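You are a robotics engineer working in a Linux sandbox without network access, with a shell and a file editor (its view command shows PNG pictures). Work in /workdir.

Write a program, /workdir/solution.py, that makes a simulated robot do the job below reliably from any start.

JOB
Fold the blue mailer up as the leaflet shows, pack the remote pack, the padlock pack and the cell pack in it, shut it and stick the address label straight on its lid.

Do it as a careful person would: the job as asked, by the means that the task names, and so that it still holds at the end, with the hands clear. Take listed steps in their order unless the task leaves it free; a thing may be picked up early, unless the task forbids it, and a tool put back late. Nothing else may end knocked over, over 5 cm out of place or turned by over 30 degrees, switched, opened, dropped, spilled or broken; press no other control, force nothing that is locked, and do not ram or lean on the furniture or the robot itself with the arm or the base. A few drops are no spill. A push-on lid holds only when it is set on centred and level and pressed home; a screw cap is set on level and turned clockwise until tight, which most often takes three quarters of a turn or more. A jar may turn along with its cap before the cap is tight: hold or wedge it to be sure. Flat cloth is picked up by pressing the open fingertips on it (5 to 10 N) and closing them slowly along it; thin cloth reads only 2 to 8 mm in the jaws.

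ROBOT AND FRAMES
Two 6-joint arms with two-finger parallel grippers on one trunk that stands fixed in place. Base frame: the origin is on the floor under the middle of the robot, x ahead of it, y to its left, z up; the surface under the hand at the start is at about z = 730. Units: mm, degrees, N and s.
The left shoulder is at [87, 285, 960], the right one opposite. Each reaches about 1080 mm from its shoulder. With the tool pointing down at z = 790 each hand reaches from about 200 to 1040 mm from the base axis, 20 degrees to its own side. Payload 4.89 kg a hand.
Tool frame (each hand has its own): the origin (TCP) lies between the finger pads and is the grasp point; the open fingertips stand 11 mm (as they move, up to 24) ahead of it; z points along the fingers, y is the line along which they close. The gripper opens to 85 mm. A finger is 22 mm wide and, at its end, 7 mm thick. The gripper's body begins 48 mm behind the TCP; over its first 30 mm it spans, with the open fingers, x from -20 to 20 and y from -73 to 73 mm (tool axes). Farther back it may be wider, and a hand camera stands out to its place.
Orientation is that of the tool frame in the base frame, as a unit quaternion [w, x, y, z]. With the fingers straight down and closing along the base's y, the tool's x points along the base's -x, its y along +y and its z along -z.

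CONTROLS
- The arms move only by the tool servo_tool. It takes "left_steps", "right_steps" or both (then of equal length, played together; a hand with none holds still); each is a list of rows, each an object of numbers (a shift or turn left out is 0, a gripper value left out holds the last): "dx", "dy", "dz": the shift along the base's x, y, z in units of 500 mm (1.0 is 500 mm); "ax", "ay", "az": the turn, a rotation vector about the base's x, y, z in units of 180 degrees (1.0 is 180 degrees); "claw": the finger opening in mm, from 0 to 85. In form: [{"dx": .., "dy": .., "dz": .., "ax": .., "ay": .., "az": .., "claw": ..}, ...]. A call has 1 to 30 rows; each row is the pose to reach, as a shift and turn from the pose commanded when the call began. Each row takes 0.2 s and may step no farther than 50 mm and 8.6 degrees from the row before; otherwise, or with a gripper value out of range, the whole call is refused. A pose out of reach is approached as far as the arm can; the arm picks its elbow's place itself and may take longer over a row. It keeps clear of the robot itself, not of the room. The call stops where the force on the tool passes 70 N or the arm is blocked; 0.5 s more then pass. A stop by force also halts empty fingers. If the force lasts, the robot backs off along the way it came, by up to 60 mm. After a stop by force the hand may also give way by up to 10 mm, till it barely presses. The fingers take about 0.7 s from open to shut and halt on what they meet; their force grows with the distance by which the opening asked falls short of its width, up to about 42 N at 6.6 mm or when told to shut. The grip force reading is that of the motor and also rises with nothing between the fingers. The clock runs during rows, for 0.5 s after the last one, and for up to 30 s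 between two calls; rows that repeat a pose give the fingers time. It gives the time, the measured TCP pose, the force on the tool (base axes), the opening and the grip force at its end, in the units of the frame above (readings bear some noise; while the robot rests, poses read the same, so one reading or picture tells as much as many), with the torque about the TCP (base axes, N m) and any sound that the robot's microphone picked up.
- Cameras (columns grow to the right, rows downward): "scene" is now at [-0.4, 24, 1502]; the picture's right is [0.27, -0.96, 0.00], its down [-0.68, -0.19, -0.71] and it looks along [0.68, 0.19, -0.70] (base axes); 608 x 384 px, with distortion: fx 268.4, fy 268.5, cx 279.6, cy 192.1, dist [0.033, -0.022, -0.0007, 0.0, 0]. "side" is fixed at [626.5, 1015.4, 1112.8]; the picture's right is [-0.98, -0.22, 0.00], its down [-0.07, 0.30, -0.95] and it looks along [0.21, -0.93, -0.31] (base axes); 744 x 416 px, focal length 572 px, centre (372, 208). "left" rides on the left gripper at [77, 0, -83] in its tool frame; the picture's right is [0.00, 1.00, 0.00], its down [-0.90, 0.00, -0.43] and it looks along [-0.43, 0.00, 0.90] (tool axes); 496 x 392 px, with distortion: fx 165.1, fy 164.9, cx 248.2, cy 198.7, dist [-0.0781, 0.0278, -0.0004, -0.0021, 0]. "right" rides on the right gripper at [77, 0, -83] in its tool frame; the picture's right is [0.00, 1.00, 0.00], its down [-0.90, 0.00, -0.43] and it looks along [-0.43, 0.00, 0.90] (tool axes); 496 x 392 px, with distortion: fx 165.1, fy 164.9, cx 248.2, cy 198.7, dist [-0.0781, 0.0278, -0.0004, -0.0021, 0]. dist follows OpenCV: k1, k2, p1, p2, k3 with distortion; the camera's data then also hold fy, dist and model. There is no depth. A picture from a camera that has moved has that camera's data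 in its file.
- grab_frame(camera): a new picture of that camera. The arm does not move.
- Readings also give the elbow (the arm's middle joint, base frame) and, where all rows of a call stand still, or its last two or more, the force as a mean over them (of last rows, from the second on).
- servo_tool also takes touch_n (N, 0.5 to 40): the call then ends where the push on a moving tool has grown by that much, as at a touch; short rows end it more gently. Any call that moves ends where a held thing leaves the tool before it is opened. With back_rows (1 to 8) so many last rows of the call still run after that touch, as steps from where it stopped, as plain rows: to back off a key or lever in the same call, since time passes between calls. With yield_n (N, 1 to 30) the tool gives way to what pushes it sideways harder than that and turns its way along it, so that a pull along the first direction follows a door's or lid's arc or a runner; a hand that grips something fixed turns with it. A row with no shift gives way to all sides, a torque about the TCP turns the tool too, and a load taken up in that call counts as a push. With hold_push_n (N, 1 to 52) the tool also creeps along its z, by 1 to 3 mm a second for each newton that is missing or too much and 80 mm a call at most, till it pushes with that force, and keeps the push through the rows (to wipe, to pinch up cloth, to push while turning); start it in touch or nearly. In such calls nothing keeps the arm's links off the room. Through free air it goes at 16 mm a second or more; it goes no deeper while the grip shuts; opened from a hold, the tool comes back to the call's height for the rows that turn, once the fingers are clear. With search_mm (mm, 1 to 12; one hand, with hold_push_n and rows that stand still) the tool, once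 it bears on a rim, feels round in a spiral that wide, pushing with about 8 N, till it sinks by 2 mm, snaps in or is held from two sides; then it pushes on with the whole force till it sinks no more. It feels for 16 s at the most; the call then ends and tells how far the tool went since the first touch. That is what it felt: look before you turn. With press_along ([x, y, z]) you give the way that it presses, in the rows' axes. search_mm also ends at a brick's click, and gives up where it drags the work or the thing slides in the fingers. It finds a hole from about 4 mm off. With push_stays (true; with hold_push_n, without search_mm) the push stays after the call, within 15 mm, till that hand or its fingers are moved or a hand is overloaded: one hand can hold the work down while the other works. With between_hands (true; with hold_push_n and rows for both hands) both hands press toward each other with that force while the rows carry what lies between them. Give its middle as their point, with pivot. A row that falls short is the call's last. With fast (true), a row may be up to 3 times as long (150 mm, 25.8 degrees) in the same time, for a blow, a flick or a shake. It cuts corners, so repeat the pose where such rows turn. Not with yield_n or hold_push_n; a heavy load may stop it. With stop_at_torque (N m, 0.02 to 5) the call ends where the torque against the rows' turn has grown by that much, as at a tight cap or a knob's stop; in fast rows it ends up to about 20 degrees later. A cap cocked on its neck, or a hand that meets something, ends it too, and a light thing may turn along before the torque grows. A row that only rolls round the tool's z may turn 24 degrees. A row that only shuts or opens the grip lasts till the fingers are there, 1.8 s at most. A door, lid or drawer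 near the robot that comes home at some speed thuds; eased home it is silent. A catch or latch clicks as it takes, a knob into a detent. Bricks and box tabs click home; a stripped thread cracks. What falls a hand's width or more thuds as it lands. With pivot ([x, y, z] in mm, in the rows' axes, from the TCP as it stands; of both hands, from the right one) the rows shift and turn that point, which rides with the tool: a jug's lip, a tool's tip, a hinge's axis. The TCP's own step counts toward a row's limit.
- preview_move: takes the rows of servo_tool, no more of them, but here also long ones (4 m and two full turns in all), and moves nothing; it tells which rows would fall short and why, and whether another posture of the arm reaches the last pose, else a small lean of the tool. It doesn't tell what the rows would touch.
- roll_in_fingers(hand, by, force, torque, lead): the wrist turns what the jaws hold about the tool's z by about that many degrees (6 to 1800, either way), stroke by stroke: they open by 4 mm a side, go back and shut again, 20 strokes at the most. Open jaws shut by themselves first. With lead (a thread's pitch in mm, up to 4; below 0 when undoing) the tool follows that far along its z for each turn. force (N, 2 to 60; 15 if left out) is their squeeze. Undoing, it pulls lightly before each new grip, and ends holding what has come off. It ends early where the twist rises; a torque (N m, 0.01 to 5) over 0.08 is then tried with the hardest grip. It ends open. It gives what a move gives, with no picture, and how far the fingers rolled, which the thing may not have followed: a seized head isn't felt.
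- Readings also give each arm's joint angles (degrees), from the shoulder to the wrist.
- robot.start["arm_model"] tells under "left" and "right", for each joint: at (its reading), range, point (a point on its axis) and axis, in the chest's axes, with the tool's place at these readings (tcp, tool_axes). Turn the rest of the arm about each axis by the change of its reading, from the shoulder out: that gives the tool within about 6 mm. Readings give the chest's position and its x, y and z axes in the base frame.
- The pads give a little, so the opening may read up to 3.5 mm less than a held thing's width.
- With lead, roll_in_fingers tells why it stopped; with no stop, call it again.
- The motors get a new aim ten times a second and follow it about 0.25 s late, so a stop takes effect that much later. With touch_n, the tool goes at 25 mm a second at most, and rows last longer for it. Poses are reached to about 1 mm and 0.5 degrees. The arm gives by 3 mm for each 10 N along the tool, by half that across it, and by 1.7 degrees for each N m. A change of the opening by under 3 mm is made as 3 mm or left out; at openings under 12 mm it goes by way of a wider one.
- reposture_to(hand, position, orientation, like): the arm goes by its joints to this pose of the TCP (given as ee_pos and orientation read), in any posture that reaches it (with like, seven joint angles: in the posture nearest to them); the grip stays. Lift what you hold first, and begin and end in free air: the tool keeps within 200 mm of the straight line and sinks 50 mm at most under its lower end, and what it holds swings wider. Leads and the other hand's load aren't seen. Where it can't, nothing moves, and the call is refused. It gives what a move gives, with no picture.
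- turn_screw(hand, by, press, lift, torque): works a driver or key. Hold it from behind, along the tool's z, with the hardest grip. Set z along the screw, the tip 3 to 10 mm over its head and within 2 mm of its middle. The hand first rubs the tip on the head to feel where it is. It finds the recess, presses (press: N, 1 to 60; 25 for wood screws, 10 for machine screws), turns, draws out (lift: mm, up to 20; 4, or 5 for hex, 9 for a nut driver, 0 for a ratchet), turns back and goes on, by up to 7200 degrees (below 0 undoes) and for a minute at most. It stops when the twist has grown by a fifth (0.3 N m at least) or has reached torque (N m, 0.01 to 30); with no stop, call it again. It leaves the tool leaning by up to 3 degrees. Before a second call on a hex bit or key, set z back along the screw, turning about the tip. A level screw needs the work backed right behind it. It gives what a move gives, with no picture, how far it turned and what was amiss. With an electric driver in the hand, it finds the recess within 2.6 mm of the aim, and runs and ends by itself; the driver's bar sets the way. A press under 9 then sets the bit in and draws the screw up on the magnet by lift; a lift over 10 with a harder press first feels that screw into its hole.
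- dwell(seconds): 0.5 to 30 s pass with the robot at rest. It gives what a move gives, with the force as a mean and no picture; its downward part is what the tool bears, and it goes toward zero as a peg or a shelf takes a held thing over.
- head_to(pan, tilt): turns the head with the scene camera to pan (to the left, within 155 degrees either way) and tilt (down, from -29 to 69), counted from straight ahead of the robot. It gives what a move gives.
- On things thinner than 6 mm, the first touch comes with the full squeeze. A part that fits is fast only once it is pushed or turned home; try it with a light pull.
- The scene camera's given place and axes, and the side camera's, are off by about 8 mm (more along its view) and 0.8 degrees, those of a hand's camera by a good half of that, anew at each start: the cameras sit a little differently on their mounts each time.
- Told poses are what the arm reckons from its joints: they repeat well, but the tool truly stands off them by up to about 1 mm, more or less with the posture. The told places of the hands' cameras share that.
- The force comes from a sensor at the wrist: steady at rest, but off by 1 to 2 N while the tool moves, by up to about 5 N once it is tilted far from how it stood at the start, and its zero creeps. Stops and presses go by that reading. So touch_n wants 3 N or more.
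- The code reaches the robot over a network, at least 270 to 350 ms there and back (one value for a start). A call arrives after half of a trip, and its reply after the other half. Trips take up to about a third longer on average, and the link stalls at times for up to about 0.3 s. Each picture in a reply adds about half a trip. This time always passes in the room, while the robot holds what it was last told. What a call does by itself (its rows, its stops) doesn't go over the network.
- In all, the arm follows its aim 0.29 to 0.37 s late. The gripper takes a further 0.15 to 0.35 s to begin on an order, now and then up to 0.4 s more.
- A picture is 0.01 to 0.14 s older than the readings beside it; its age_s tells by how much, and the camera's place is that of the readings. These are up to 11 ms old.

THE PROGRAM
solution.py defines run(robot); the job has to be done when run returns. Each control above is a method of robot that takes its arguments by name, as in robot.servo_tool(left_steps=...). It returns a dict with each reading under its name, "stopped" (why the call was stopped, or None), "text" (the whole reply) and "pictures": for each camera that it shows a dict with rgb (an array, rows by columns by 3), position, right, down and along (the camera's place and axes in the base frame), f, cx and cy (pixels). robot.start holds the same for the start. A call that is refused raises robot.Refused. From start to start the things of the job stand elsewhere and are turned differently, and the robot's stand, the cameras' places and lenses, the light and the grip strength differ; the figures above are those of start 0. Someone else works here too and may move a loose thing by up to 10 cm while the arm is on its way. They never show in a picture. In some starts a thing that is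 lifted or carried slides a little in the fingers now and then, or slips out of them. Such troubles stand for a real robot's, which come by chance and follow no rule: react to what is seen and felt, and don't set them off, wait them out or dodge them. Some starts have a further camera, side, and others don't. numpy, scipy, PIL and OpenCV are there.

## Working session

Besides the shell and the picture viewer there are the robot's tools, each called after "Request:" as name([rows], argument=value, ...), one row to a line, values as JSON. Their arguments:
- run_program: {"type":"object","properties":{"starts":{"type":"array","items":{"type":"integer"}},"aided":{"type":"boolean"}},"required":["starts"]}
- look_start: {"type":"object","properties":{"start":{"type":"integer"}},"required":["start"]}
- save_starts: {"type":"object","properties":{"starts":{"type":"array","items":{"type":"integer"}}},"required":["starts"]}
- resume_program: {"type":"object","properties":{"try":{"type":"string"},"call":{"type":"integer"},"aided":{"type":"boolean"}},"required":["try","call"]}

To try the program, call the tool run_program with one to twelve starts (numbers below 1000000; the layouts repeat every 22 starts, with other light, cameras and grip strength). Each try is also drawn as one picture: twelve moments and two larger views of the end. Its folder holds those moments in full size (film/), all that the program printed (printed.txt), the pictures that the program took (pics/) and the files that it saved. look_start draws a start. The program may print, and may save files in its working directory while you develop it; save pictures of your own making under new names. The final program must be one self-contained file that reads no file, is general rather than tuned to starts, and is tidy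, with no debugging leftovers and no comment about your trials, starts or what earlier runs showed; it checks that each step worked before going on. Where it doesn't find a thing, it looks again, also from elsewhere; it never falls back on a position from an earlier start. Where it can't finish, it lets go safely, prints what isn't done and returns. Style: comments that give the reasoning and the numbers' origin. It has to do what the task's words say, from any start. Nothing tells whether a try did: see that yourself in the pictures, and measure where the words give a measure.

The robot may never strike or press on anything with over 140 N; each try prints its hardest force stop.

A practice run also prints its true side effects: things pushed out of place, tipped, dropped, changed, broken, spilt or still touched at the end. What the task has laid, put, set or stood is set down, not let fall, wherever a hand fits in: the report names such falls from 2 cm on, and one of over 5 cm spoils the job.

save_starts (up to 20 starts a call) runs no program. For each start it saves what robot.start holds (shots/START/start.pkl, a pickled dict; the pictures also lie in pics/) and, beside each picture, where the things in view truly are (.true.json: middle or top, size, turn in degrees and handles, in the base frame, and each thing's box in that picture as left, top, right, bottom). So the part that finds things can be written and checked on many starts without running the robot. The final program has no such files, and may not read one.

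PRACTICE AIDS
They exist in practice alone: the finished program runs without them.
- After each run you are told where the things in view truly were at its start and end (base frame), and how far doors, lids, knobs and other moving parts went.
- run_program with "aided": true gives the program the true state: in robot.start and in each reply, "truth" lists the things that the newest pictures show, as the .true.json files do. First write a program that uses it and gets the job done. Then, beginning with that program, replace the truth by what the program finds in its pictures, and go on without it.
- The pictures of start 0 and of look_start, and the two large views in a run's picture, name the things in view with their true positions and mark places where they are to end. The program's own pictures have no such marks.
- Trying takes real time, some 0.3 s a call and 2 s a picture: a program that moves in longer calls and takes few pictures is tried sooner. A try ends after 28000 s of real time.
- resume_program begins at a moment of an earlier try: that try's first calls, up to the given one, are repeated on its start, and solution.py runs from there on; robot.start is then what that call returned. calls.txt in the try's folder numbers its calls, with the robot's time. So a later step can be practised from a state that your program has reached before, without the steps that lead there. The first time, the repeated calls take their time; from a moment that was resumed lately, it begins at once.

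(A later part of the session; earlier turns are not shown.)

View /workdir/w/m.jpg

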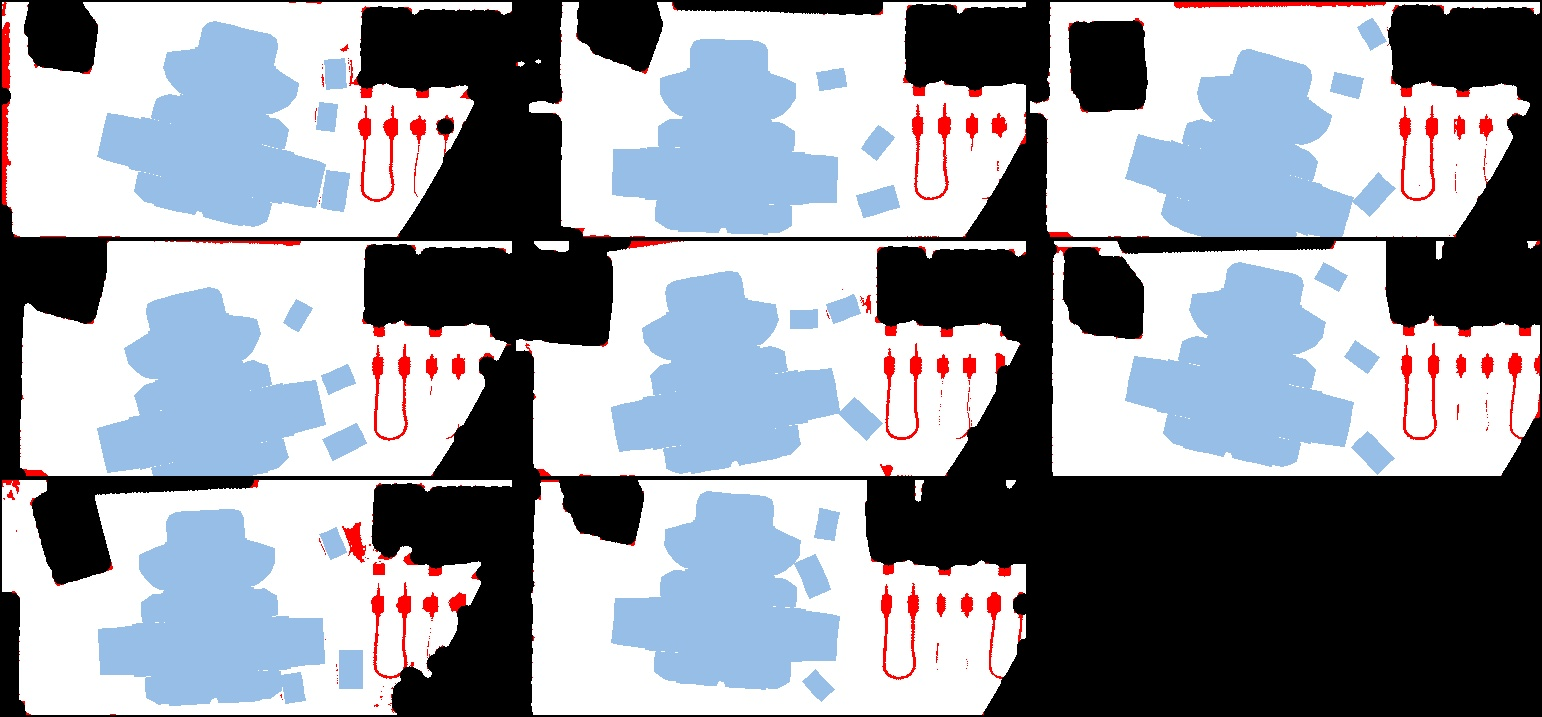

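```bash
cd /workdir; ls; ls p w; cat p/1_geo.py
```

```text
p
pics
runs
shots
solution.py
start0
w
p:
1_geo.py
2_vision.py
3_motion.py

w:
__pycache__
blank.npy
ch.py
ch2.py
ch3.py
fl
last
lay.png
lay.py
leaf.png
lg
lib.py
lib0.py
m.jpg
mont.py
ortho.py
parts.py
s1.pk
s1b.pk
s2.pk
s3.pk
s4.pk
sides.png
sim.py
summ.py
survey.py
t1.py
t10.py
t11.py
t2.py
t3.py
t4.py
t5.py
t6.py
t7.py
t7b.py
t8.py
t9.py
v1.py
v2.py
v3.py
vt.py
import re

import cv2
import numpy as np
from scipy.spatial.transform import Rotation

# ---------------------------------------------------------------- geometry

TABLE = 730.0                       # height of the table top, from the task
DOWN = np.diag([-1.0, 1.0, -1.0])   # fingers down, closing along y, camera on the robot's side
MIRROR = np.diag([1.0, -1.0, 1.0])
LEFT, RIGHT = 1, -1                 # a hand, or a side of the mailer, by the sign of its y
FRONT, BACK = -1, 1
NAME = {LEFT: 'left', RIGHT: 'right'}


class Trouble(Exception):
    """A step that did not work."""


def vec(*x):
    return np.array(x, float)


def sind(a):
    return np.sin(np.radians(a))


def cosd(a):
    return np.cos(np.radians(a))


def heading(a):
    return vec(cosd(a), sind(a))


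def bearing(d):
    return np.degrees(np.arctan2(d[1], d[0]))


def wrap(a, period=360):
    return (a + period / 2) % period - period / 2


def rx(a):
    return np.array([[1, 0, 0], [0, cosd(a), -sind(a)], [0, sind(a), cosd(a)]])


def ry(a):
    return np.array([[cosd(a), 0, sind(a)], [0, 1, 0], [-sind(a), 0, cosd(a)]])


def rz(a):
    return np.array([[cosd(a), -sind(a), 0], [sind(a), cosd(a), 0], [0, 0, 1]])


def pointing(z, x):
    """The tool orientation with the fingers along z and the camera's side toward x."""
    z = vec(*z) / np.linalg.norm(z)
    x = vec(*x) - z * (z @ vec(*x))
    x /= np.linalg.norm(x)
    return np.c_[x, np.cross(z, x), z]


def rectangle(u0, u1, v0, v1):
    return [(u0, v0), (u1, v0), (u1, v1), (u0, v1)]


def rim(corners, pitch=6):
    """Points along a polygon's edges (clear of its corners) and the edges' directions."""
    corners = np.array(corners, float)
    points, along = [], []
    for a, b in zip(corners, np.roll(corners, -1, axis=0)):
        length = np.linalg.norm(b - a)
        n = max(1, int(round(length / pitch)))
        points += [a + (b - a) * (k + .5) / n for k in range(n)]
        along += [(b - a) / length] * n
    return np.array(points), np.array(along)


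class Face:
    """A flat piece of a thing, in its own plane z = 0; it is `thick` thick."""

    def __init__(self, corners, thick=0.0, pitch=6):
        corners = np.c_[np.array(corners, float), np.zeros(len(corners))]
        self.thick = thick
        self.points, self.along = rim(corners, pitch)
        # Edges are drawn in short pieces because the lens bends them.
        self.outline = np.vstack([np.linspace(a, b, int(np.linalg.norm(b - a) / 20) + 1, endpoint=False)
                                  for a, b in zip(corners, np.roll(corners, -1, axis=0))])


def placed(state):
    """Rotation and origin of a thing from its state (a dict with x, y, yaw and perhaps z, roll, pitch)."""
    return (rz(state['yaw']) @ ry(state.get('pitch', 0)) @ rx(state.get('roll', 0)),
            vec(state['x'], state['y'], TABLE + state.get('z', 0)))


class Block:
    """A cuboid that stands on its state's place, its length along its own x."""

    def __init__(self, length, width, height):
        self.size = length, width, height
        a, b = length / 2, width / 2
        self.parts = [(Face(rectangle(-a, a, -b, b), pitch=3), np.eye(3), vec(0, 0, height))]
        if height > 1:
            for k in (1, -1):
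                self.parts += [(Face(rectangle(-a, a, 0, height), pitch=3), rx(90), vec(0, k * b, 0)),
                               (Face(rectangle(-b, b, 0, height), pitch=3), rz(90) @ rx(90), vec(k * a, 0, 0))]

    def faces(self, state):
        R, p = placed(state)
        return [(face, R @ Q, p + R @ q) for face, Q, q in self.parts]


# The mailer's own frame: u from the front wall toward the lid, v to the left, w up from the table,
# the origin under the middle of the bottom. All sizes were measured on the flat blank.
BOARD = 3.0          # thickness; creases lie in the middle of it
HALF_U = 51.4        # front and back creases
HALF_V = 93.4        # side creases
EAR_V = 89.8         # ear creases
WING_V = 81.8        # wing creases
WALL = 62.4          # height of the walls above their creases
STRIP = 6.6          # width of the strip between outer and inner side wall
LID = 99.0           # from the lid's crease to the tuck's


class Mailer:
    """The blank as a tree of panels. A state holds each crease's angle under the panel's name."""

    def __init__(self):
        self.panels = []
        self.add('bottom', None, (0, 0), None, rectangle(-HALF_U, HALF_U, -HALF_V, HALF_V))
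        self.add('front', 'bottom', (-HALF_U, 0), ry,
                 [(0, -EAR_V), (0, EAR_V), (-62, EAR_V), (-62, 9), (-52, 6), (-52, -6), (-62, -9), (-62, -EAR_V)])
        self.add('back', 'bottom', (HALF_U, 0), lambda a: ry(-a), rectangle(0, WALL, -EAR_V, EAR_V))
        self.add('lid', 'back', (WALL, 0), lambda a: ry(-a), rectangle(0, LID, -WING_V, WING_V))
        self.add('tuck', 'lid', (LID, 0), lambda a: ry(-a),
                 [(0, -77), (40, -77), (53, -71), (59, -57), (59, 57), (53, 71), (40, 77), (0, 77)])
        for s in (LEFT, RIGHT):
            def side(name, parent, at, corners, s=s):
                self.add((name, s), parent, (0, s * at), lambda a: rx(s * a), [(u, s * v) for u, v in corners])
            ear = [(3.6, 0), (3.2, 42), (5, 46), (43, 46), (58.2, 22), (58.5, 0)]
            side('front ear', 'front', EAR_V, [(-u, v) for u, v in ear])
            side('back ear', 'back', EAR_V, ear)
            side('wing', 'lid', WING_V, [(2, 0), (5, 14), (14, 29), (28, 43), (46.5, 53.5), (76, 53.5), (95, 0)])
            side('outer', 'bottom', HALF_V, rectangle(-52.5, 52.5, 0, 63))
            side('strip', ('outer', s), 63, rectangle(-48.7, 48.7, 0, STRIP))
            side('inner', ('strip', s), STRIP, [(-48.7, 0), (48.7, 0), (45, 61.2), (-45, 61.2)])

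    def add(self, name, parent, at, hinge, corners):
        self.panels.append((name, parent, vec(*at, 0), hinge, Face(corners, BOARD)))

    def faces(self, state):
        R, p = placed(state)
        frames = {'bottom': (R, p + R[:, 2] * BOARD / 2)}
        for name, parent, at, hinge, _ in self.panels[1:]:
            R, p = frames[parent]
            frames[name] = R @ hinge(state.get(name, 0)), p + R @ at
        return [(face, *frames[name]) for name, _, _, _, face in self.panels]


MAILER = Mailer()
```

```bash
cd /workdir; cat p/2_vision.py
```

```text
# ---------------------------------------------------------------- seeing

MOUNT_SPREAD = [4, 4, 8, .5, .5, .5]    # the task's figures for a hand camera's error (mm, degrees)


def sample(image, xy):
    """Bilinear look-up at an array of (column, row) places; places off the picture give NaN."""
    flat = np.float32(xy).reshape(-1, 2)
    n = len(flat)
    flat = np.resize(flat, (n // 1024 + 1, 1024, 2))       # remap takes no very long rows
    out = cv2.remap(image, flat, None, cv2.INTER_LINEAR, borderMode=cv2.BORDER_CONSTANT, borderValue=(np.nan,) * 4)
    return out.reshape(-1, *image.shape[2:])[:n].reshape(xy.shape[:-1] + image.shape[2:])


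class View:
    """One picture. `mount` is the error of the camera's told place (mm, degrees; camera axes)."""

    def __init__(self, camera, picture, mount):
        self.camera, self.mount = camera, mount
        self.rgb = np.float32(picture['rgb'])
        self.told = vec(*picture['position']), np.array([picture[k] for k in ('right', 'down', 'along')], float).T
        self.focal = vec(picture['f'], picture.get('fy', picture['f']))
        self.centre = vec(picture['cx'], picture['cy'])
        self.dist = picture.get('dist', [0] * 5)
        self.bright = self.rgb.max(axis=2)
        # A hand's own fingers fill its picture from 11 degrees under the middle on.
        self.fingers_row = self.centre[1] + .2 * self.focal[1] if camera in NAME.values() else np.inf

    def pose(self):
        p, R = self.told
        return p + R @ self.mount[:3], R @ Rotation.from_rotvec(np.radians(self.mount[3:])).as_matrix()

    def project(self, points):
        p, R = self.pose()
        q = (points - p) @ R
        x, y = (q[..., k] / np.maximum(q[..., 2], 1) for k in (0, 1))
        k1, k2, p1, p2, k3 = self.dist
        r2 = np.minimum(x * x + y * y, 6)                   # the lens model only holds within the picture
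        g = 1 + r2 * (k1 + r2 * (k2 + r2 * k3))
        return np.stack([x * g + 2 * p1 * x * y + p2 * (r2 + 2 * x * x),
                         y * g + p1 * (r2 + 2 * y * y) + 2 * p2 * x * y], -1) * self.focal + self.centre

    def at(self, image, points):
        """The image's values where these points show, NaN where they don't."""
        xy = self.project(points)
        xy[xy[..., 1] > self.fingers_row] = -9
        return sample(image, xy)

    def mask(self, faces):
        """Where these faces would show."""
        mask = np.zeros(self.bright.shape, np.uint8)
        for face, R, p in faces:
            xy = self.project(face.outline @ R.T + p + self.skin(face, R, p))
            cv2.fillPoly(mask, [np.int32(np.clip(xy, -4000, 4000) * 16)], 1, shift=4)
        return np.float32(mask)

    def skin(self, face, R, p):
        """From a board's middle to the side of it that the camera sees (its cut edges aren't blue)."""
        return R[:, 2] * np.sign(R[:, 2] @ (self.told[0] - p)) * face.thick / 2

    def rim_points(self, faces):
        return np.vstack([face.points @ R.T + p + self.skin(face, R, p) for face, R, p in faces])

    def silhouette(self, faces):
        """Which rim points lie on the outline in this picture, their pixels and the outward normals there."""
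        points = self.rim_points(faces)
        xy = self.project(points)
        tangent = self.project(points + np.vstack([face.along @ R.T for face, R, _ in faces])) - xy
        normal = tangent[:, ::-1] * (1, -1) / np.maximum(np.linalg.norm(tangent, axis=1), 1e-6)[:, None]
        mask = self.mask(faces)
        ahead, behind = (sum(sample(mask, xy + k * d * normal) for d in (1.7, 3, 4.5)) / 3 for k in (1, -1))
        index = np.flatnonzero((np.minimum(ahead, behind) < .1) & (np.maximum(ahead, behind) > .7))
        return index, xy[index], (normal * np.sign(behind - ahead)[:, None])[index]


def steps_near(view, shade, xy, normal, reach, dim):
    """For each outline point, the nearest strong drop of `shade` along its normal: offsets (px) and
    whether one was found. A drop to less than `dim` of the brightness is a black gripper in front
    of the thing, not its edge."""
    t = np.arange(-reach - 3, reach + 3.1, .5)
    line = xy[:, None] + t[:, None] * normal[:, None]
    level, bright = np.nan_to_num(sample(shade, line), nan=.5), np.nan_to_num(sample(view.bright, line))
    drop = level[:, 3:-9] - level[:, 9:-3]
    best = np.argmax(drop * (1 - .4 * np.abs(t[6:-6]) / reach), axis=1)
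    rows = np.arange(len(xy))[:, None]
    window = level[rows, best[:, None] + np.arange(13)]
    inner, outer = window[:, :2].mean(axis=1), window[:, -2:].mean(axis=1)
    # The area under the normalised profile places the edge to a fraction of a pixel.
    filled = np.clip((window[:, 2:-2] - outer[:, None]) / np.maximum(inner - outer, 1e-3)[:, None], 0, 1)
    offset = t[best + 6] + (filled.sum(axis=1) - 4.5) * .5
    light = bright[rows, best[:, None] + vec(0, 12).astype(int)]
    return offset, (inner - outer > .35) & (inner > .6) & (light[:, 1] > dim * light[:, 0])


def fit(shape, state, views, shades, spread, mounts=(), reaches=(8, 5, 3, 2, 2), dim=.62):
    """Refine a state till the shape's outline lies on the edges in the views.

    shades: one picture per view that is about 1 on the thing and 0 off it. spread: the keys of the state
    that are free, with how far each may be off. mounts: camera mount errors to refine along with it.
    Returns the state and the share of the outline that met an edge within a pixel."""
    keys, start = list(spread), dict(state)
    # The last unknown is how much blur and glare swell the thing on all sides (px).
    sigma = np.r_[[spread[k] for k in keys], MOUNT_SPREAD * len(mounts), .5]
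    prior = np.r_[[start.get(k, 0) for k in keys], np.zeros(6 * len(mounts) + 1)]
    x = np.r_[prior[:len(keys)], np.ravel(mounts), 0]

    def apply(x):
        for i, mount in enumerate(mounts):
            mount[:] = x[len(keys) + 6 * i:][:6]
        return {**start, **dict(zip(keys, x))}

    share = 0.0
    for reach in reaches:
        faces, marks, total = shape.faces(apply(x)), [], 0
        for view, shade in zip(views, shades):
            index, xy, normal = view.silhouette(faces)
            offset, found = steps_near(view, shade, xy, normal, reach, dim)
            marks.append((view, index[found], (xy + offset[:, None] * normal)[found], normal[found]))
            total += len(index)

        def misses(x):
            faces = shape.faces(apply(x))
            return np.concatenate([((view.project(view.rim_points(faces)[index]) - edge) * normal).sum(axis=1)
                                   for view, index, edge, normal in marks]) + x[-1]

        miss = misses(x)
        if len(miss) < 12:
            return apply(x), 0.0
        slope = np.stack([(misses(x + .05 * e) - miss) / .05 for e in np.eye(len(x))], axis=1)
        step = np.zeros(len(x))
        for _ in range(6):
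            # Cauchy weights drop false edges; neighbouring points err together, hence only a quarter each.
            weight = .25 / (1 + ((miss + slope @ step) / (.3 * reach)) ** 2) ** 2
            step = -np.linalg.solve(slope.T @ (slope * weight[:, None]) + np.diag(sigma ** -2.),
                                    slope.T @ (weight * miss) + (x - prior) / sigma ** 2)
        x = x + step
        share = np.sum(np.abs(miss + slope @ step) < 1) / total
    return apply(x), share


def search(shape, state, views, shades, span, turns):
    """The best place within `span` mm of the state and at one of these turns from it: where the shade is
    high just inside the outline and low just outside it. Returns the state and that contrast (0 to 1)."""
    pitch = max(3, span / 20)
    grid = np.arange(-span, span + 1, pitch)
    shifts = np.stack([*np.meshgrid(grid, grid), np.zeros((len(grid),) * 2)], -1).reshape(-1, 1, 3)
    shades = [cv2.GaussianBlur(np.clip(shade, 0, 1), (0, 0), 1) for shade in shades]
    best = -1, state
    for turn in turns:
        turned = {**state, 'yaw': state['yaw'] + turn}
        faces, score, count = shape.faces(turned), np.zeros(len(shifts)), 1
        for view, shade in zip(views, shades):
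            index, _, normal = view.silhouette(faces)
            every = len(index) // 70 + 1
            if len(index):
                xy = view.project(view.rim_points(faces)[index[::every]] + shifts)
                gap = normal[::every] * (2 + pitch / 3)
                score += np.nansum(sample(shade, xy - gap) - sample(shade, xy + gap), axis=1)
                count += len(gap)
        k = np.argmax(score)
        if score[k] / count > best[0]:
            best = score[k] / count, {**turned, 'x': state['x'] + shifts[k, 0, 0], 'y': state['y'] + shifts[k, 0, 1]}
    return best[1], best[0]


def blueness(view):
    """About 1 on the mailer, whether lit or shaded, and 0 on the table; the table is warm and the board is
    the only large cold thing."""
    tint = (view.rgb[..., 2] - view.rgb[..., 0]) / (cv2.GaussianBlur(view.bright, (0, 0), 2) + 15)
    return np.float32((tint + .2) / .62)


def relative_colours(view, table):
    """The picture divided by the table's colour in it, which takes out the light's cast and strength."""
    seen = view.at(view.rgb, table.cells[::6, ::6]).reshape(-1, 3)
    seen = seen[np.isfinite(seen[:, 0])]
    wood = seen[(seen[:, 0] > 60) & (seen[:, 2] < .85 * seen[:, 0])]
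    if len(wood) < 20:
        raise Trouble('no table in the picture')
    return cv2.split(view.rgb / np.median(wood, axis=0))


def shade_of(colour, view, table):
    """About 1 on a thing of this colour and 0 elsewhere. Against the table's (1, 1, 1), white paper reads
    about (1.1, 1.3, 1.8), the yellow pack (1.1, 1.1, 0.5) and the green one (0.4, 1.0, 0.7)."""
    r, g, b = relative_colours(view, table)
    level = cv2.GaussianBlur(g, (0, 0), 1.5) + .1
    green = (g - r - 2 * np.maximum(b - g, 0)) / level / .45
    shade = {'white': np.minimum((b - r) / level / .35, (r - .4) / .6), 'green': green,
             'yellow': (g - b) / level / .3 - 2 * np.maximum(green - .35, 0)}[colour]
    return np.float32(np.clip(shade, 0, 1.5))


def disc(radius):
    return cv2.getStructuringElement(cv2.MORPH_ELLIPSE, (2 * int(radius) + 1,) * 2)


class Table:
    """The table seen from above, in cells of 2 mm: its front edge and what lies on it."""

    CELL = 2.0

    def __init__(self, views, blank):
        self.edge, self.yaw = self.front_edge(views, blank)
        self.frame = Frame(dict(x=self.edge, y=blank['y'], yaw=self.yaw))
        # As deep as the arms reach, and wide enough for everything that lies round the blank.
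        self.u, self.v = np.arange(0, 470, self.CELL), np.arange(-600, 420, self.CELL)
        u, v = np.meshgrid(self.u, self.v, indexing='ij')
        self.cells = np.stack([u, v, 0 * u], -1) @ self.frame.R.T + self.frame.p

    @staticmethod
    def front_edge(views, blank):
        """The line in front of the blank's middle at which the yellow of the top ends: its x and its turn."""
        x, y = np.meshgrid(np.arange(blank['x'] - 260, blank['x'] - 30), np.arange(-330, 300, 6.), indexing='ij')
        best = -np.inf, None
        for yaw in np.arange(-8, 8.1, .5):
            points = np.stack([x - y * sind(yaw), y + blank['y'], 0 * x + TABLE], -1)
            yellow = np.array([view.at(view.rgb[..., 1] - view.rgb[..., 2], points) for view in views])
            rise = np.nan_to_num(np.clip(yellow[:, 6:] - yellow[:, :-6], -25, 25))
            # The mailer's own rim is such a rise too; leave out whatever is blue.
            rise[np.nan_to_num(np.minimum(yellow[:, 6:], yellow[:, :-6])) < -3] = 0
            score = cv2.GaussianBlur(rise.sum(axis=(0, 2))[:, None], (0, 0), 2).ravel()
            if score.max() > best[0]:
                best = score.max(), (x[np.argmax(score) + 3, 0], yaw)
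        return best[1]

    def from_above(self, images, views, height=0):
        """Each image's values over the cells, raised to this height."""
        return np.array([view.at(image, self.cells + (0, 0, height)) for image, view in zip(images, views)])

    def map(self, views, known):
        """Mark what is on the table besides the known (shape, state) things: `low` wherever the steepest view
        shows no bare wood, `tall` where that patch is wider than a lead's plug."""
        images = []
        for view in views:
            r, g, b = (cv2.GaussianBlur(c, (0, 0), .7) for c in relative_colours(view, self))
            other = np.float32((np.abs(b - r) > .22 * g) | (np.abs(g - r) > .17 * g) | (g < .27))
            other[cv2.dilate(view.mask([f for shape, state in known for f in shape.faces(state)]), disc(3)) > 0] = -9
            images.append(other)
        values = self.from_above(images, views)
        slant = np.array([np.linalg.norm(self.cells - view.told[0], axis=2) / (view.told[0][2] - TABLE)
                          for view in views])
        steepest = np.take_along_axis(values, np.argmin(np.where(values >= 0, slant, 99), axis=0)[None], axis=0)[0]
        unseen = np.isnan(values).all(axis=0)
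        self.low = (steepest > .45) | unseen
        solid = cv2.morphologyEx(np.uint8(self.low), cv2.MORPH_CLOSE, disc(4 / self.CELL))
        self.tall = cv2.morphologyEx(solid, cv2.MORPH_OPEN, disc(16 / self.CELL)) > 0

    def under(self, shape, state, margin=0):
        """The cells that a thing covers, and so many mm round it."""
        mask = np.zeros(self.cells.shape[:2], np.uint8)
        for face, R, p in shape.faces(state):
            cv2.fillPoly(mask, [np.int32(np.round(self.index(face.outline @ R.T + p)[:, ::-1]))], 1)
        return cv2.dilate(mask, disc(margin / self.CELL)) > 0

    def index(self, points):
        return (((points - self.frame.p) @ self.frame.R)[..., :2] - (self.u[0], self.v[0])) / self.CELL

    def over(self, mask, points, beyond=False):
        """Whether each point is over a marked cell; `beyond` is the answer for points off the map."""
        i, j = np.moveaxis(np.int32(np.round(self.index(points))), -1, 0)
        inside = (i >= 0) & (j >= 0) & (i < mask.shape[0]) & (j < mask.shape[1])
        return np.where(inside, mask[i * inside, j * inside], beyond)

    def find(self, block, colour, views, lifted=0):
        """Where on the whole table a block of this colour lies: its state and how sure that is (0 to 1)."""
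        values = self.from_above([np.minimum(shade_of(colour, view, self), 1) for view in views], views,
                                 lifted + block.size[2])
        top = np.nansum(values, axis=0) / np.maximum(np.isfinite(values).sum(axis=0), 1.5)
        # Blobs of about a pack's size; cables and plugs are too thin and the leaflet is too wide.
        blobs = cv2.GaussianBlur(top, (0, 0), 13 / self.CELL) - cv2.GaussianBlur(top, (0, 0), 45 / self.CELL)
        tries = []
        while len(tries) < 8 and not any(sure > .75 for _, sure in tries):
            spot = self.cells[np.unravel_index(np.argmax(blobs), blobs.shape)]
            blobs[np.linalg.norm(self.cells - spot, axis=2) < 45] = -1
            tries.append(self.locate(block, colour, views, dict(x=spot[0], y=spot[1], z=lifted, yaw=0), 21))
        return max(tries, key=lambda t: t[1])

    def locate(self, block, colour, views, state, span):
        """The block's state within `span` mm of this one, at any turn, and how sure that is (0 to 1)."""
        middle = placed(state)[1]
        views = [view for view in views if np.isfinite(view.at(view.bright, middle))]
        views = sorted(views, key=lambda view: np.linalg.norm(view.told[0] - middle))[:3]
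        if not views:
            return state, 0.0
        # Closing by 10 mm fills in the print and the barcode sticker and leaves the outline as it is.
        shades = [cv2.morphologyEx(shade_of(colour, view, self), cv2.MORPH_CLOSE,
                                   disc(1 + 10 * view.focal[0] / ((middle - view.told[0]) @ view.told[1][:, 2])))
                  for view in views]
        state, _ = search(block, state, views, shades, span, range(-90, 90, 10))
        # Glare pales a colour, so take the thing's own level as 1.
        shades = [shade / np.float32(np.clip(np.percentile(np.r_[shade[view.mask(block.faces(state)) > 0], 0], 60),
                                             .5, 1.5)) for view, shade in zip(views, shades)]
        # The sides may be too dark to show their colour, so the top alone is tried as well.
        length, width, height = block.size
        lifted = state.get('z', 0)
        tries = [fit(shape, {**state, 'z': z}, views, shades, dict(x=15, y=15, yaw=15), reaches=(5, 3, 2, 2), dim=0)
                 for shape, z in ((block, lifted), (Block(length, width, 0), lifted + height))]
        state, share = max(tries, key=lambda t: t[1])
        return {**state, 'z': lifted, 'yaw': wrap(state['yaw'], 180)}, share


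PACKS = {'remote pack': (Block(76, 46, 18), 'white'),       # sizes measured on the things
         'padlock pack': (Block(58, 40, 17), 'yellow'),
         'cell pack': (Block(54, 36, 16), 'green')}
LABEL = Block(44, 89, 0)
FEEDER = 76.0       # height at which the feeder offers the label
```

```bash
cd /workdir; cat p/3_motion.py; cat w/survey.py
```

```text
# ---------------------------------------------------------------- moving

def tip_ahead(opening):
    """How far the fingertips' ends stand ahead of the TCP: they swing on a 57.5 mm link, from 11 mm when
    open to 24 mm when shut."""
    return np.sqrt(57.5 ** 2 - (opening / 2 - 5.5) ** 2) - 33


class Frame:
    """A thing's frame. Moves are written for a left side; with side=RIGHT they come out mirrored."""

    def __init__(self, state=None, side=LEFT):
        state = state or dict(x=0, y=0, yaw=0)
        self.R, self.p = rz(state['yaw']), vec(state['x'], state['y'], TABLE)
        self.flip = np.eye(3) if side == LEFT else MIRROR

    def tip(self, place, R, opening, at=(0, 0, 0)):
        """The pose (TCP, orientation, opening) that puts the point `at` at this place; `at` counts in
        tool axes from the middle between the fingertips' ends."""
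        R = self.R @ self.flip @ R @ self.flip
        at = self.flip @ vec(*at) + vec(0, 0, tip_ahead(opening))
        return self.p + self.R @ self.flip @ vec(*place) - R @ at, R, opening

    def local(self, point):
        return self.flip @ self.R.T @ (point - self.p)


ROOM = Frame()      # base axes, with heights counted from the table


def lean_and_turn(R):
    """An orientation as a lean from straight down and a turn about the fingers. Going evenly in these
    keeps the hand from sagging between two poses and its last joint from winding up."""
    axis = np.cross((0, 0, -1), R[:, 2])
    lean = axis / max(np.linalg.norm(axis), 1e-9) * np.arctan2(np.linalg.norm(axis), -R[2, 2])
    rest = Rotation.from_rotvec(-lean).as_matrix() @ R @ DOWN
    return np.r_[lean[:2], np.arctan2(rest[1, 0], rest[0, 0])]


def orientation(e):
    return Rotation.from_rotvec((e[0], e[1], 0)).as_matrix() @ rz(np.degrees(e[2])) @ DOWN


def angle_between(Ra, Rb):
    return np.degrees(np.arccos(np.clip((np.trace(Ra @ Rb.T) - 1) / 2, -1, 1)))


def between(a, b, n):
    """n poses that lead from pose a to pose b."""
    ea, eb = lean_and_turn(a[1]), lean_and_turn(b[1])
    return [(a[0] + (b[0] - a[0]) * f, orientation(ea + (eb - ea) * f), b[2]) for f in np.arange(1, n + 1) / n]


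def rows_needed(a, b, step, turn):
    way = [a] + between(a, b, 8)
    angle = 8 * max(angle_between(p[1], q[1]) for p, q in zip(way, way[1:]))
    return int(max(1, np.ceil(np.linalg.norm(b[0] - a[0]) / step), np.ceil(angle / turn)))


def as_row(pose, origin):
    shift = (pose[0] - origin[0]) / 500
    turn = Rotation.from_matrix(pose[1] @ origin[1].T).as_rotvec() / np.pi
    return dict(zip(('dx', 'dy', 'dz', 'ax', 'ay', 'az', 'claw'), map(float, (*shift, *turn, pose[2]))))


class Arms:
    """The two hands, moved through absolute poses."""

    def __init__(self, robot):
        self.robot, self.reply, self.clicks = robot, robot.start, 0
        self.aim = {hand: (*self.measured(hand), float(np.clip(self.width(hand), 0, 85))) for hand in NAME}
        self.mounts = {'left': np.zeros(6), 'right': np.zeros(6), 'scene': np.zeros(6)}

    def measured(self, hand):
        w, x, y, z = self.reply[NAME[hand] + '_orientation']
        return vec(*self.reply[NAME[hand] + '_ee_pos']), Rotation.from_quat([x, y, z, w]).as_matrix()

    def width(self, hand):
        return self.reply[NAME[hand] + '_grip_width']

    def force(self, hand):
        return vec(*self.reply[NAME[hand] + '_contact_force'])

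    def tip(self, hand):
        p, R = self.measured(hand)
        return p + R[:, 2] * tip_ahead(np.clip(self.width(hand), 0, 85))

    def note(self, reply):
        self.reply = reply
        self.clicks += 'click' in reply['text']

    def resync(self, hands):
        for hand in hands:
            self.aim[hand] = (*self.measured(hand), self.aim[hand][2])

    def move(self, hand, way, other=None, step=45, turn=8, wait=0, **options):
        """Lead a hand through a pose or a list of poses, and the other hand with it if given. A row lasts
        0.2 s and goes at most `step` mm and `turn` degrees; the last pose is held for `wait` more rows.
        Returns whether an asked-for touch ended the move."""
        ways = {h: [w] if isinstance(w, tuple) else list(w) for h, w in ((hand, way), (-hand, other)) if w}
        rows = {h: [self.aim[h]] for h in ways}
        for k in range(max(map(len, ways.values()))):
            goal = {h: w[min(k, len(w) - 1)] for h, w in ways.items()}
            n = max(rows_needed(rows[h][-1], goal[h], step, turn) for h in ways)
            for h in ways:
                rows[h] += between(rows[h][-1], goal[h], n)
        rows = {h: r[1:] + r[-1:] * wait for h, r in rows.items()}
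        while rows[hand]:
            steps = {NAME[h] + '_steps': [as_row(pose, self.aim[h]) for pose in r[:30]] for h, r in rows.items()}
            self.note(self.robot.servo_tool(**steps, **options))
            done, stopped = len(rows[hand][:30]), self.reply['stopped']
            if stopped:
                done = min(done, int((re.findall(r'row (\d+)', stopped) or [done])[0]))
            for h in rows:
                self.aim[h] = rows[h][done - 1]
            if 'out of reach' in self.reply['text']:
                self.resync(NAME if stopped else rows)
                raise Trouble(f'the {NAME[hand]} hand could not reach a pose')
            if 'hold_push_n' in options:
                self.resync(rows)
            if not stopped:
                rows = {h: r[done:] for h, r in rows.items()}
                continue
            self.resync(NAME)       # a stop puts both hands' aims where they stand
            if 'touch_n' in options:
                return True
            if 'left the tool' not in stopped:
                raise Trouble(stopped)
            # Board that bends away between the jaws also counts as having left them; the steps judge that
            # by the opening and by eye. So go on, from where the hands are.
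            rows = {h: between(self.aim[h], r[done - 1], 2) + r[done:] for h, r in rows.items()}
        return False

    def grip(self, hand, opening, wait=2):
        """Change only the opening."""
        self.move(hand, (*self.aim[hand][:2], opening), wait=wait)

    def dwell(self, seconds):
        self.note(self.robot.dwell(seconds=seconds))

    def view(self, hand):
        camera = NAME.get(hand, 'scene')
        return View(camera, self.robot.grab_frame(camera=camera)['pictures'][camera], self.mounts[camera])
import glob
for f in sorted(glob.glob('/workdir/p/[123]*.py')): exec(open(f).read())
def run(robot):
    import pickle
    a=Arms(robot); T={}
    def upd(r):
        for t in r.get('truth',[]): T[t['name']]=t
    upd(robot.start); V=[]
    def shot(h,tag):
        r=robot.grab_frame(camera=NAME[h]); upd(r); V.append((tag,NAME[h],r['pictures'][NAME[h]]))
    m=T['blue mailer']; F=Frame(dict(x=m['centre'][0],y=m['centre'][1],yaw=0))
    try:
        a.move(RIGHT,ROOM.tip((600,-250,260),DOWN,85))
        for yaw,h in((-70,230),(0,160),(70,230)):
            a.move(LEFT,F.tip((*(heading(yaw)*45+(30,0)),h),rz(yaw)@DOWN,85)); shot(LEFT,'cal')
        a.move(LEFT,ROOM.tip((780,450,260),ry(-15)@DOWN,85)); shot(LEFT,'label0')
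        L=T['address label']; G=Frame(dict(x=L['centre'][0],y=L['centre'][1],yaw=L['yaw']+90))
        a.move(LEFT,G.tip((-30,0,140),ry(-20)@DOWN,85)); shot(LEFT,'label1')
        a.move(LEFT,ROOM.tip((650,480,260),DOWN,85))
        for x,y,yaw,h in((760,40,70,220),(780,20,0,200),(760,40,-70,220)):
            a.move(RIGHT,ROOM.tip((x,y,h),rx(12)@rz(yaw)@DOWN,85)); shot(RIGHT,'cal')
        a.move(RIGHT,ROOM.tip((900,-20,220),ry(-15)@rx(10)@DOWN,85)); shot(RIGHT,'far')
        out=open('log.txt','a')
        for nm in('remote pack','padlock pack','cell pack'):
            t=T[nm]; c=t['centre']; yaw=wrap(t['yaw']+90,180); print(nm,c,t['size'],t['yaw'],file=out)
            G=Frame(dict(x=c[0],y=c[1],yaw=yaw))
            r=robot.preview_move(right_steps=[as_row(G.tip((0,0,z),DOWN,60),a.aim[RIGHT]) for z in(80,7)]); print({k:v for k,v in r.items() if k!='pictures'},file=out)
            d=vec(c[0]-60,c[1]+420); tilt=np.clip((np.linalg.norm(d)-860)/3.5,0,50); b=bearing(d)
            R=rz(b)@ry(-tilt)@DOWN
            p=vec(c[0],c[1],10)-R[:,2]*80
            a.move(RIGHT,[ROOM.tip((p[0],p[1],190),R,85),ROOM.tip(p,R,85)]); shot(RIGHT,nm); a.move(RIGHT,ROOM.tip((p[0],p[1],190),R,85))
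    except Trouble as e: print(e)
    pickle.dump((V,T),open('views.pk','wb'))
```

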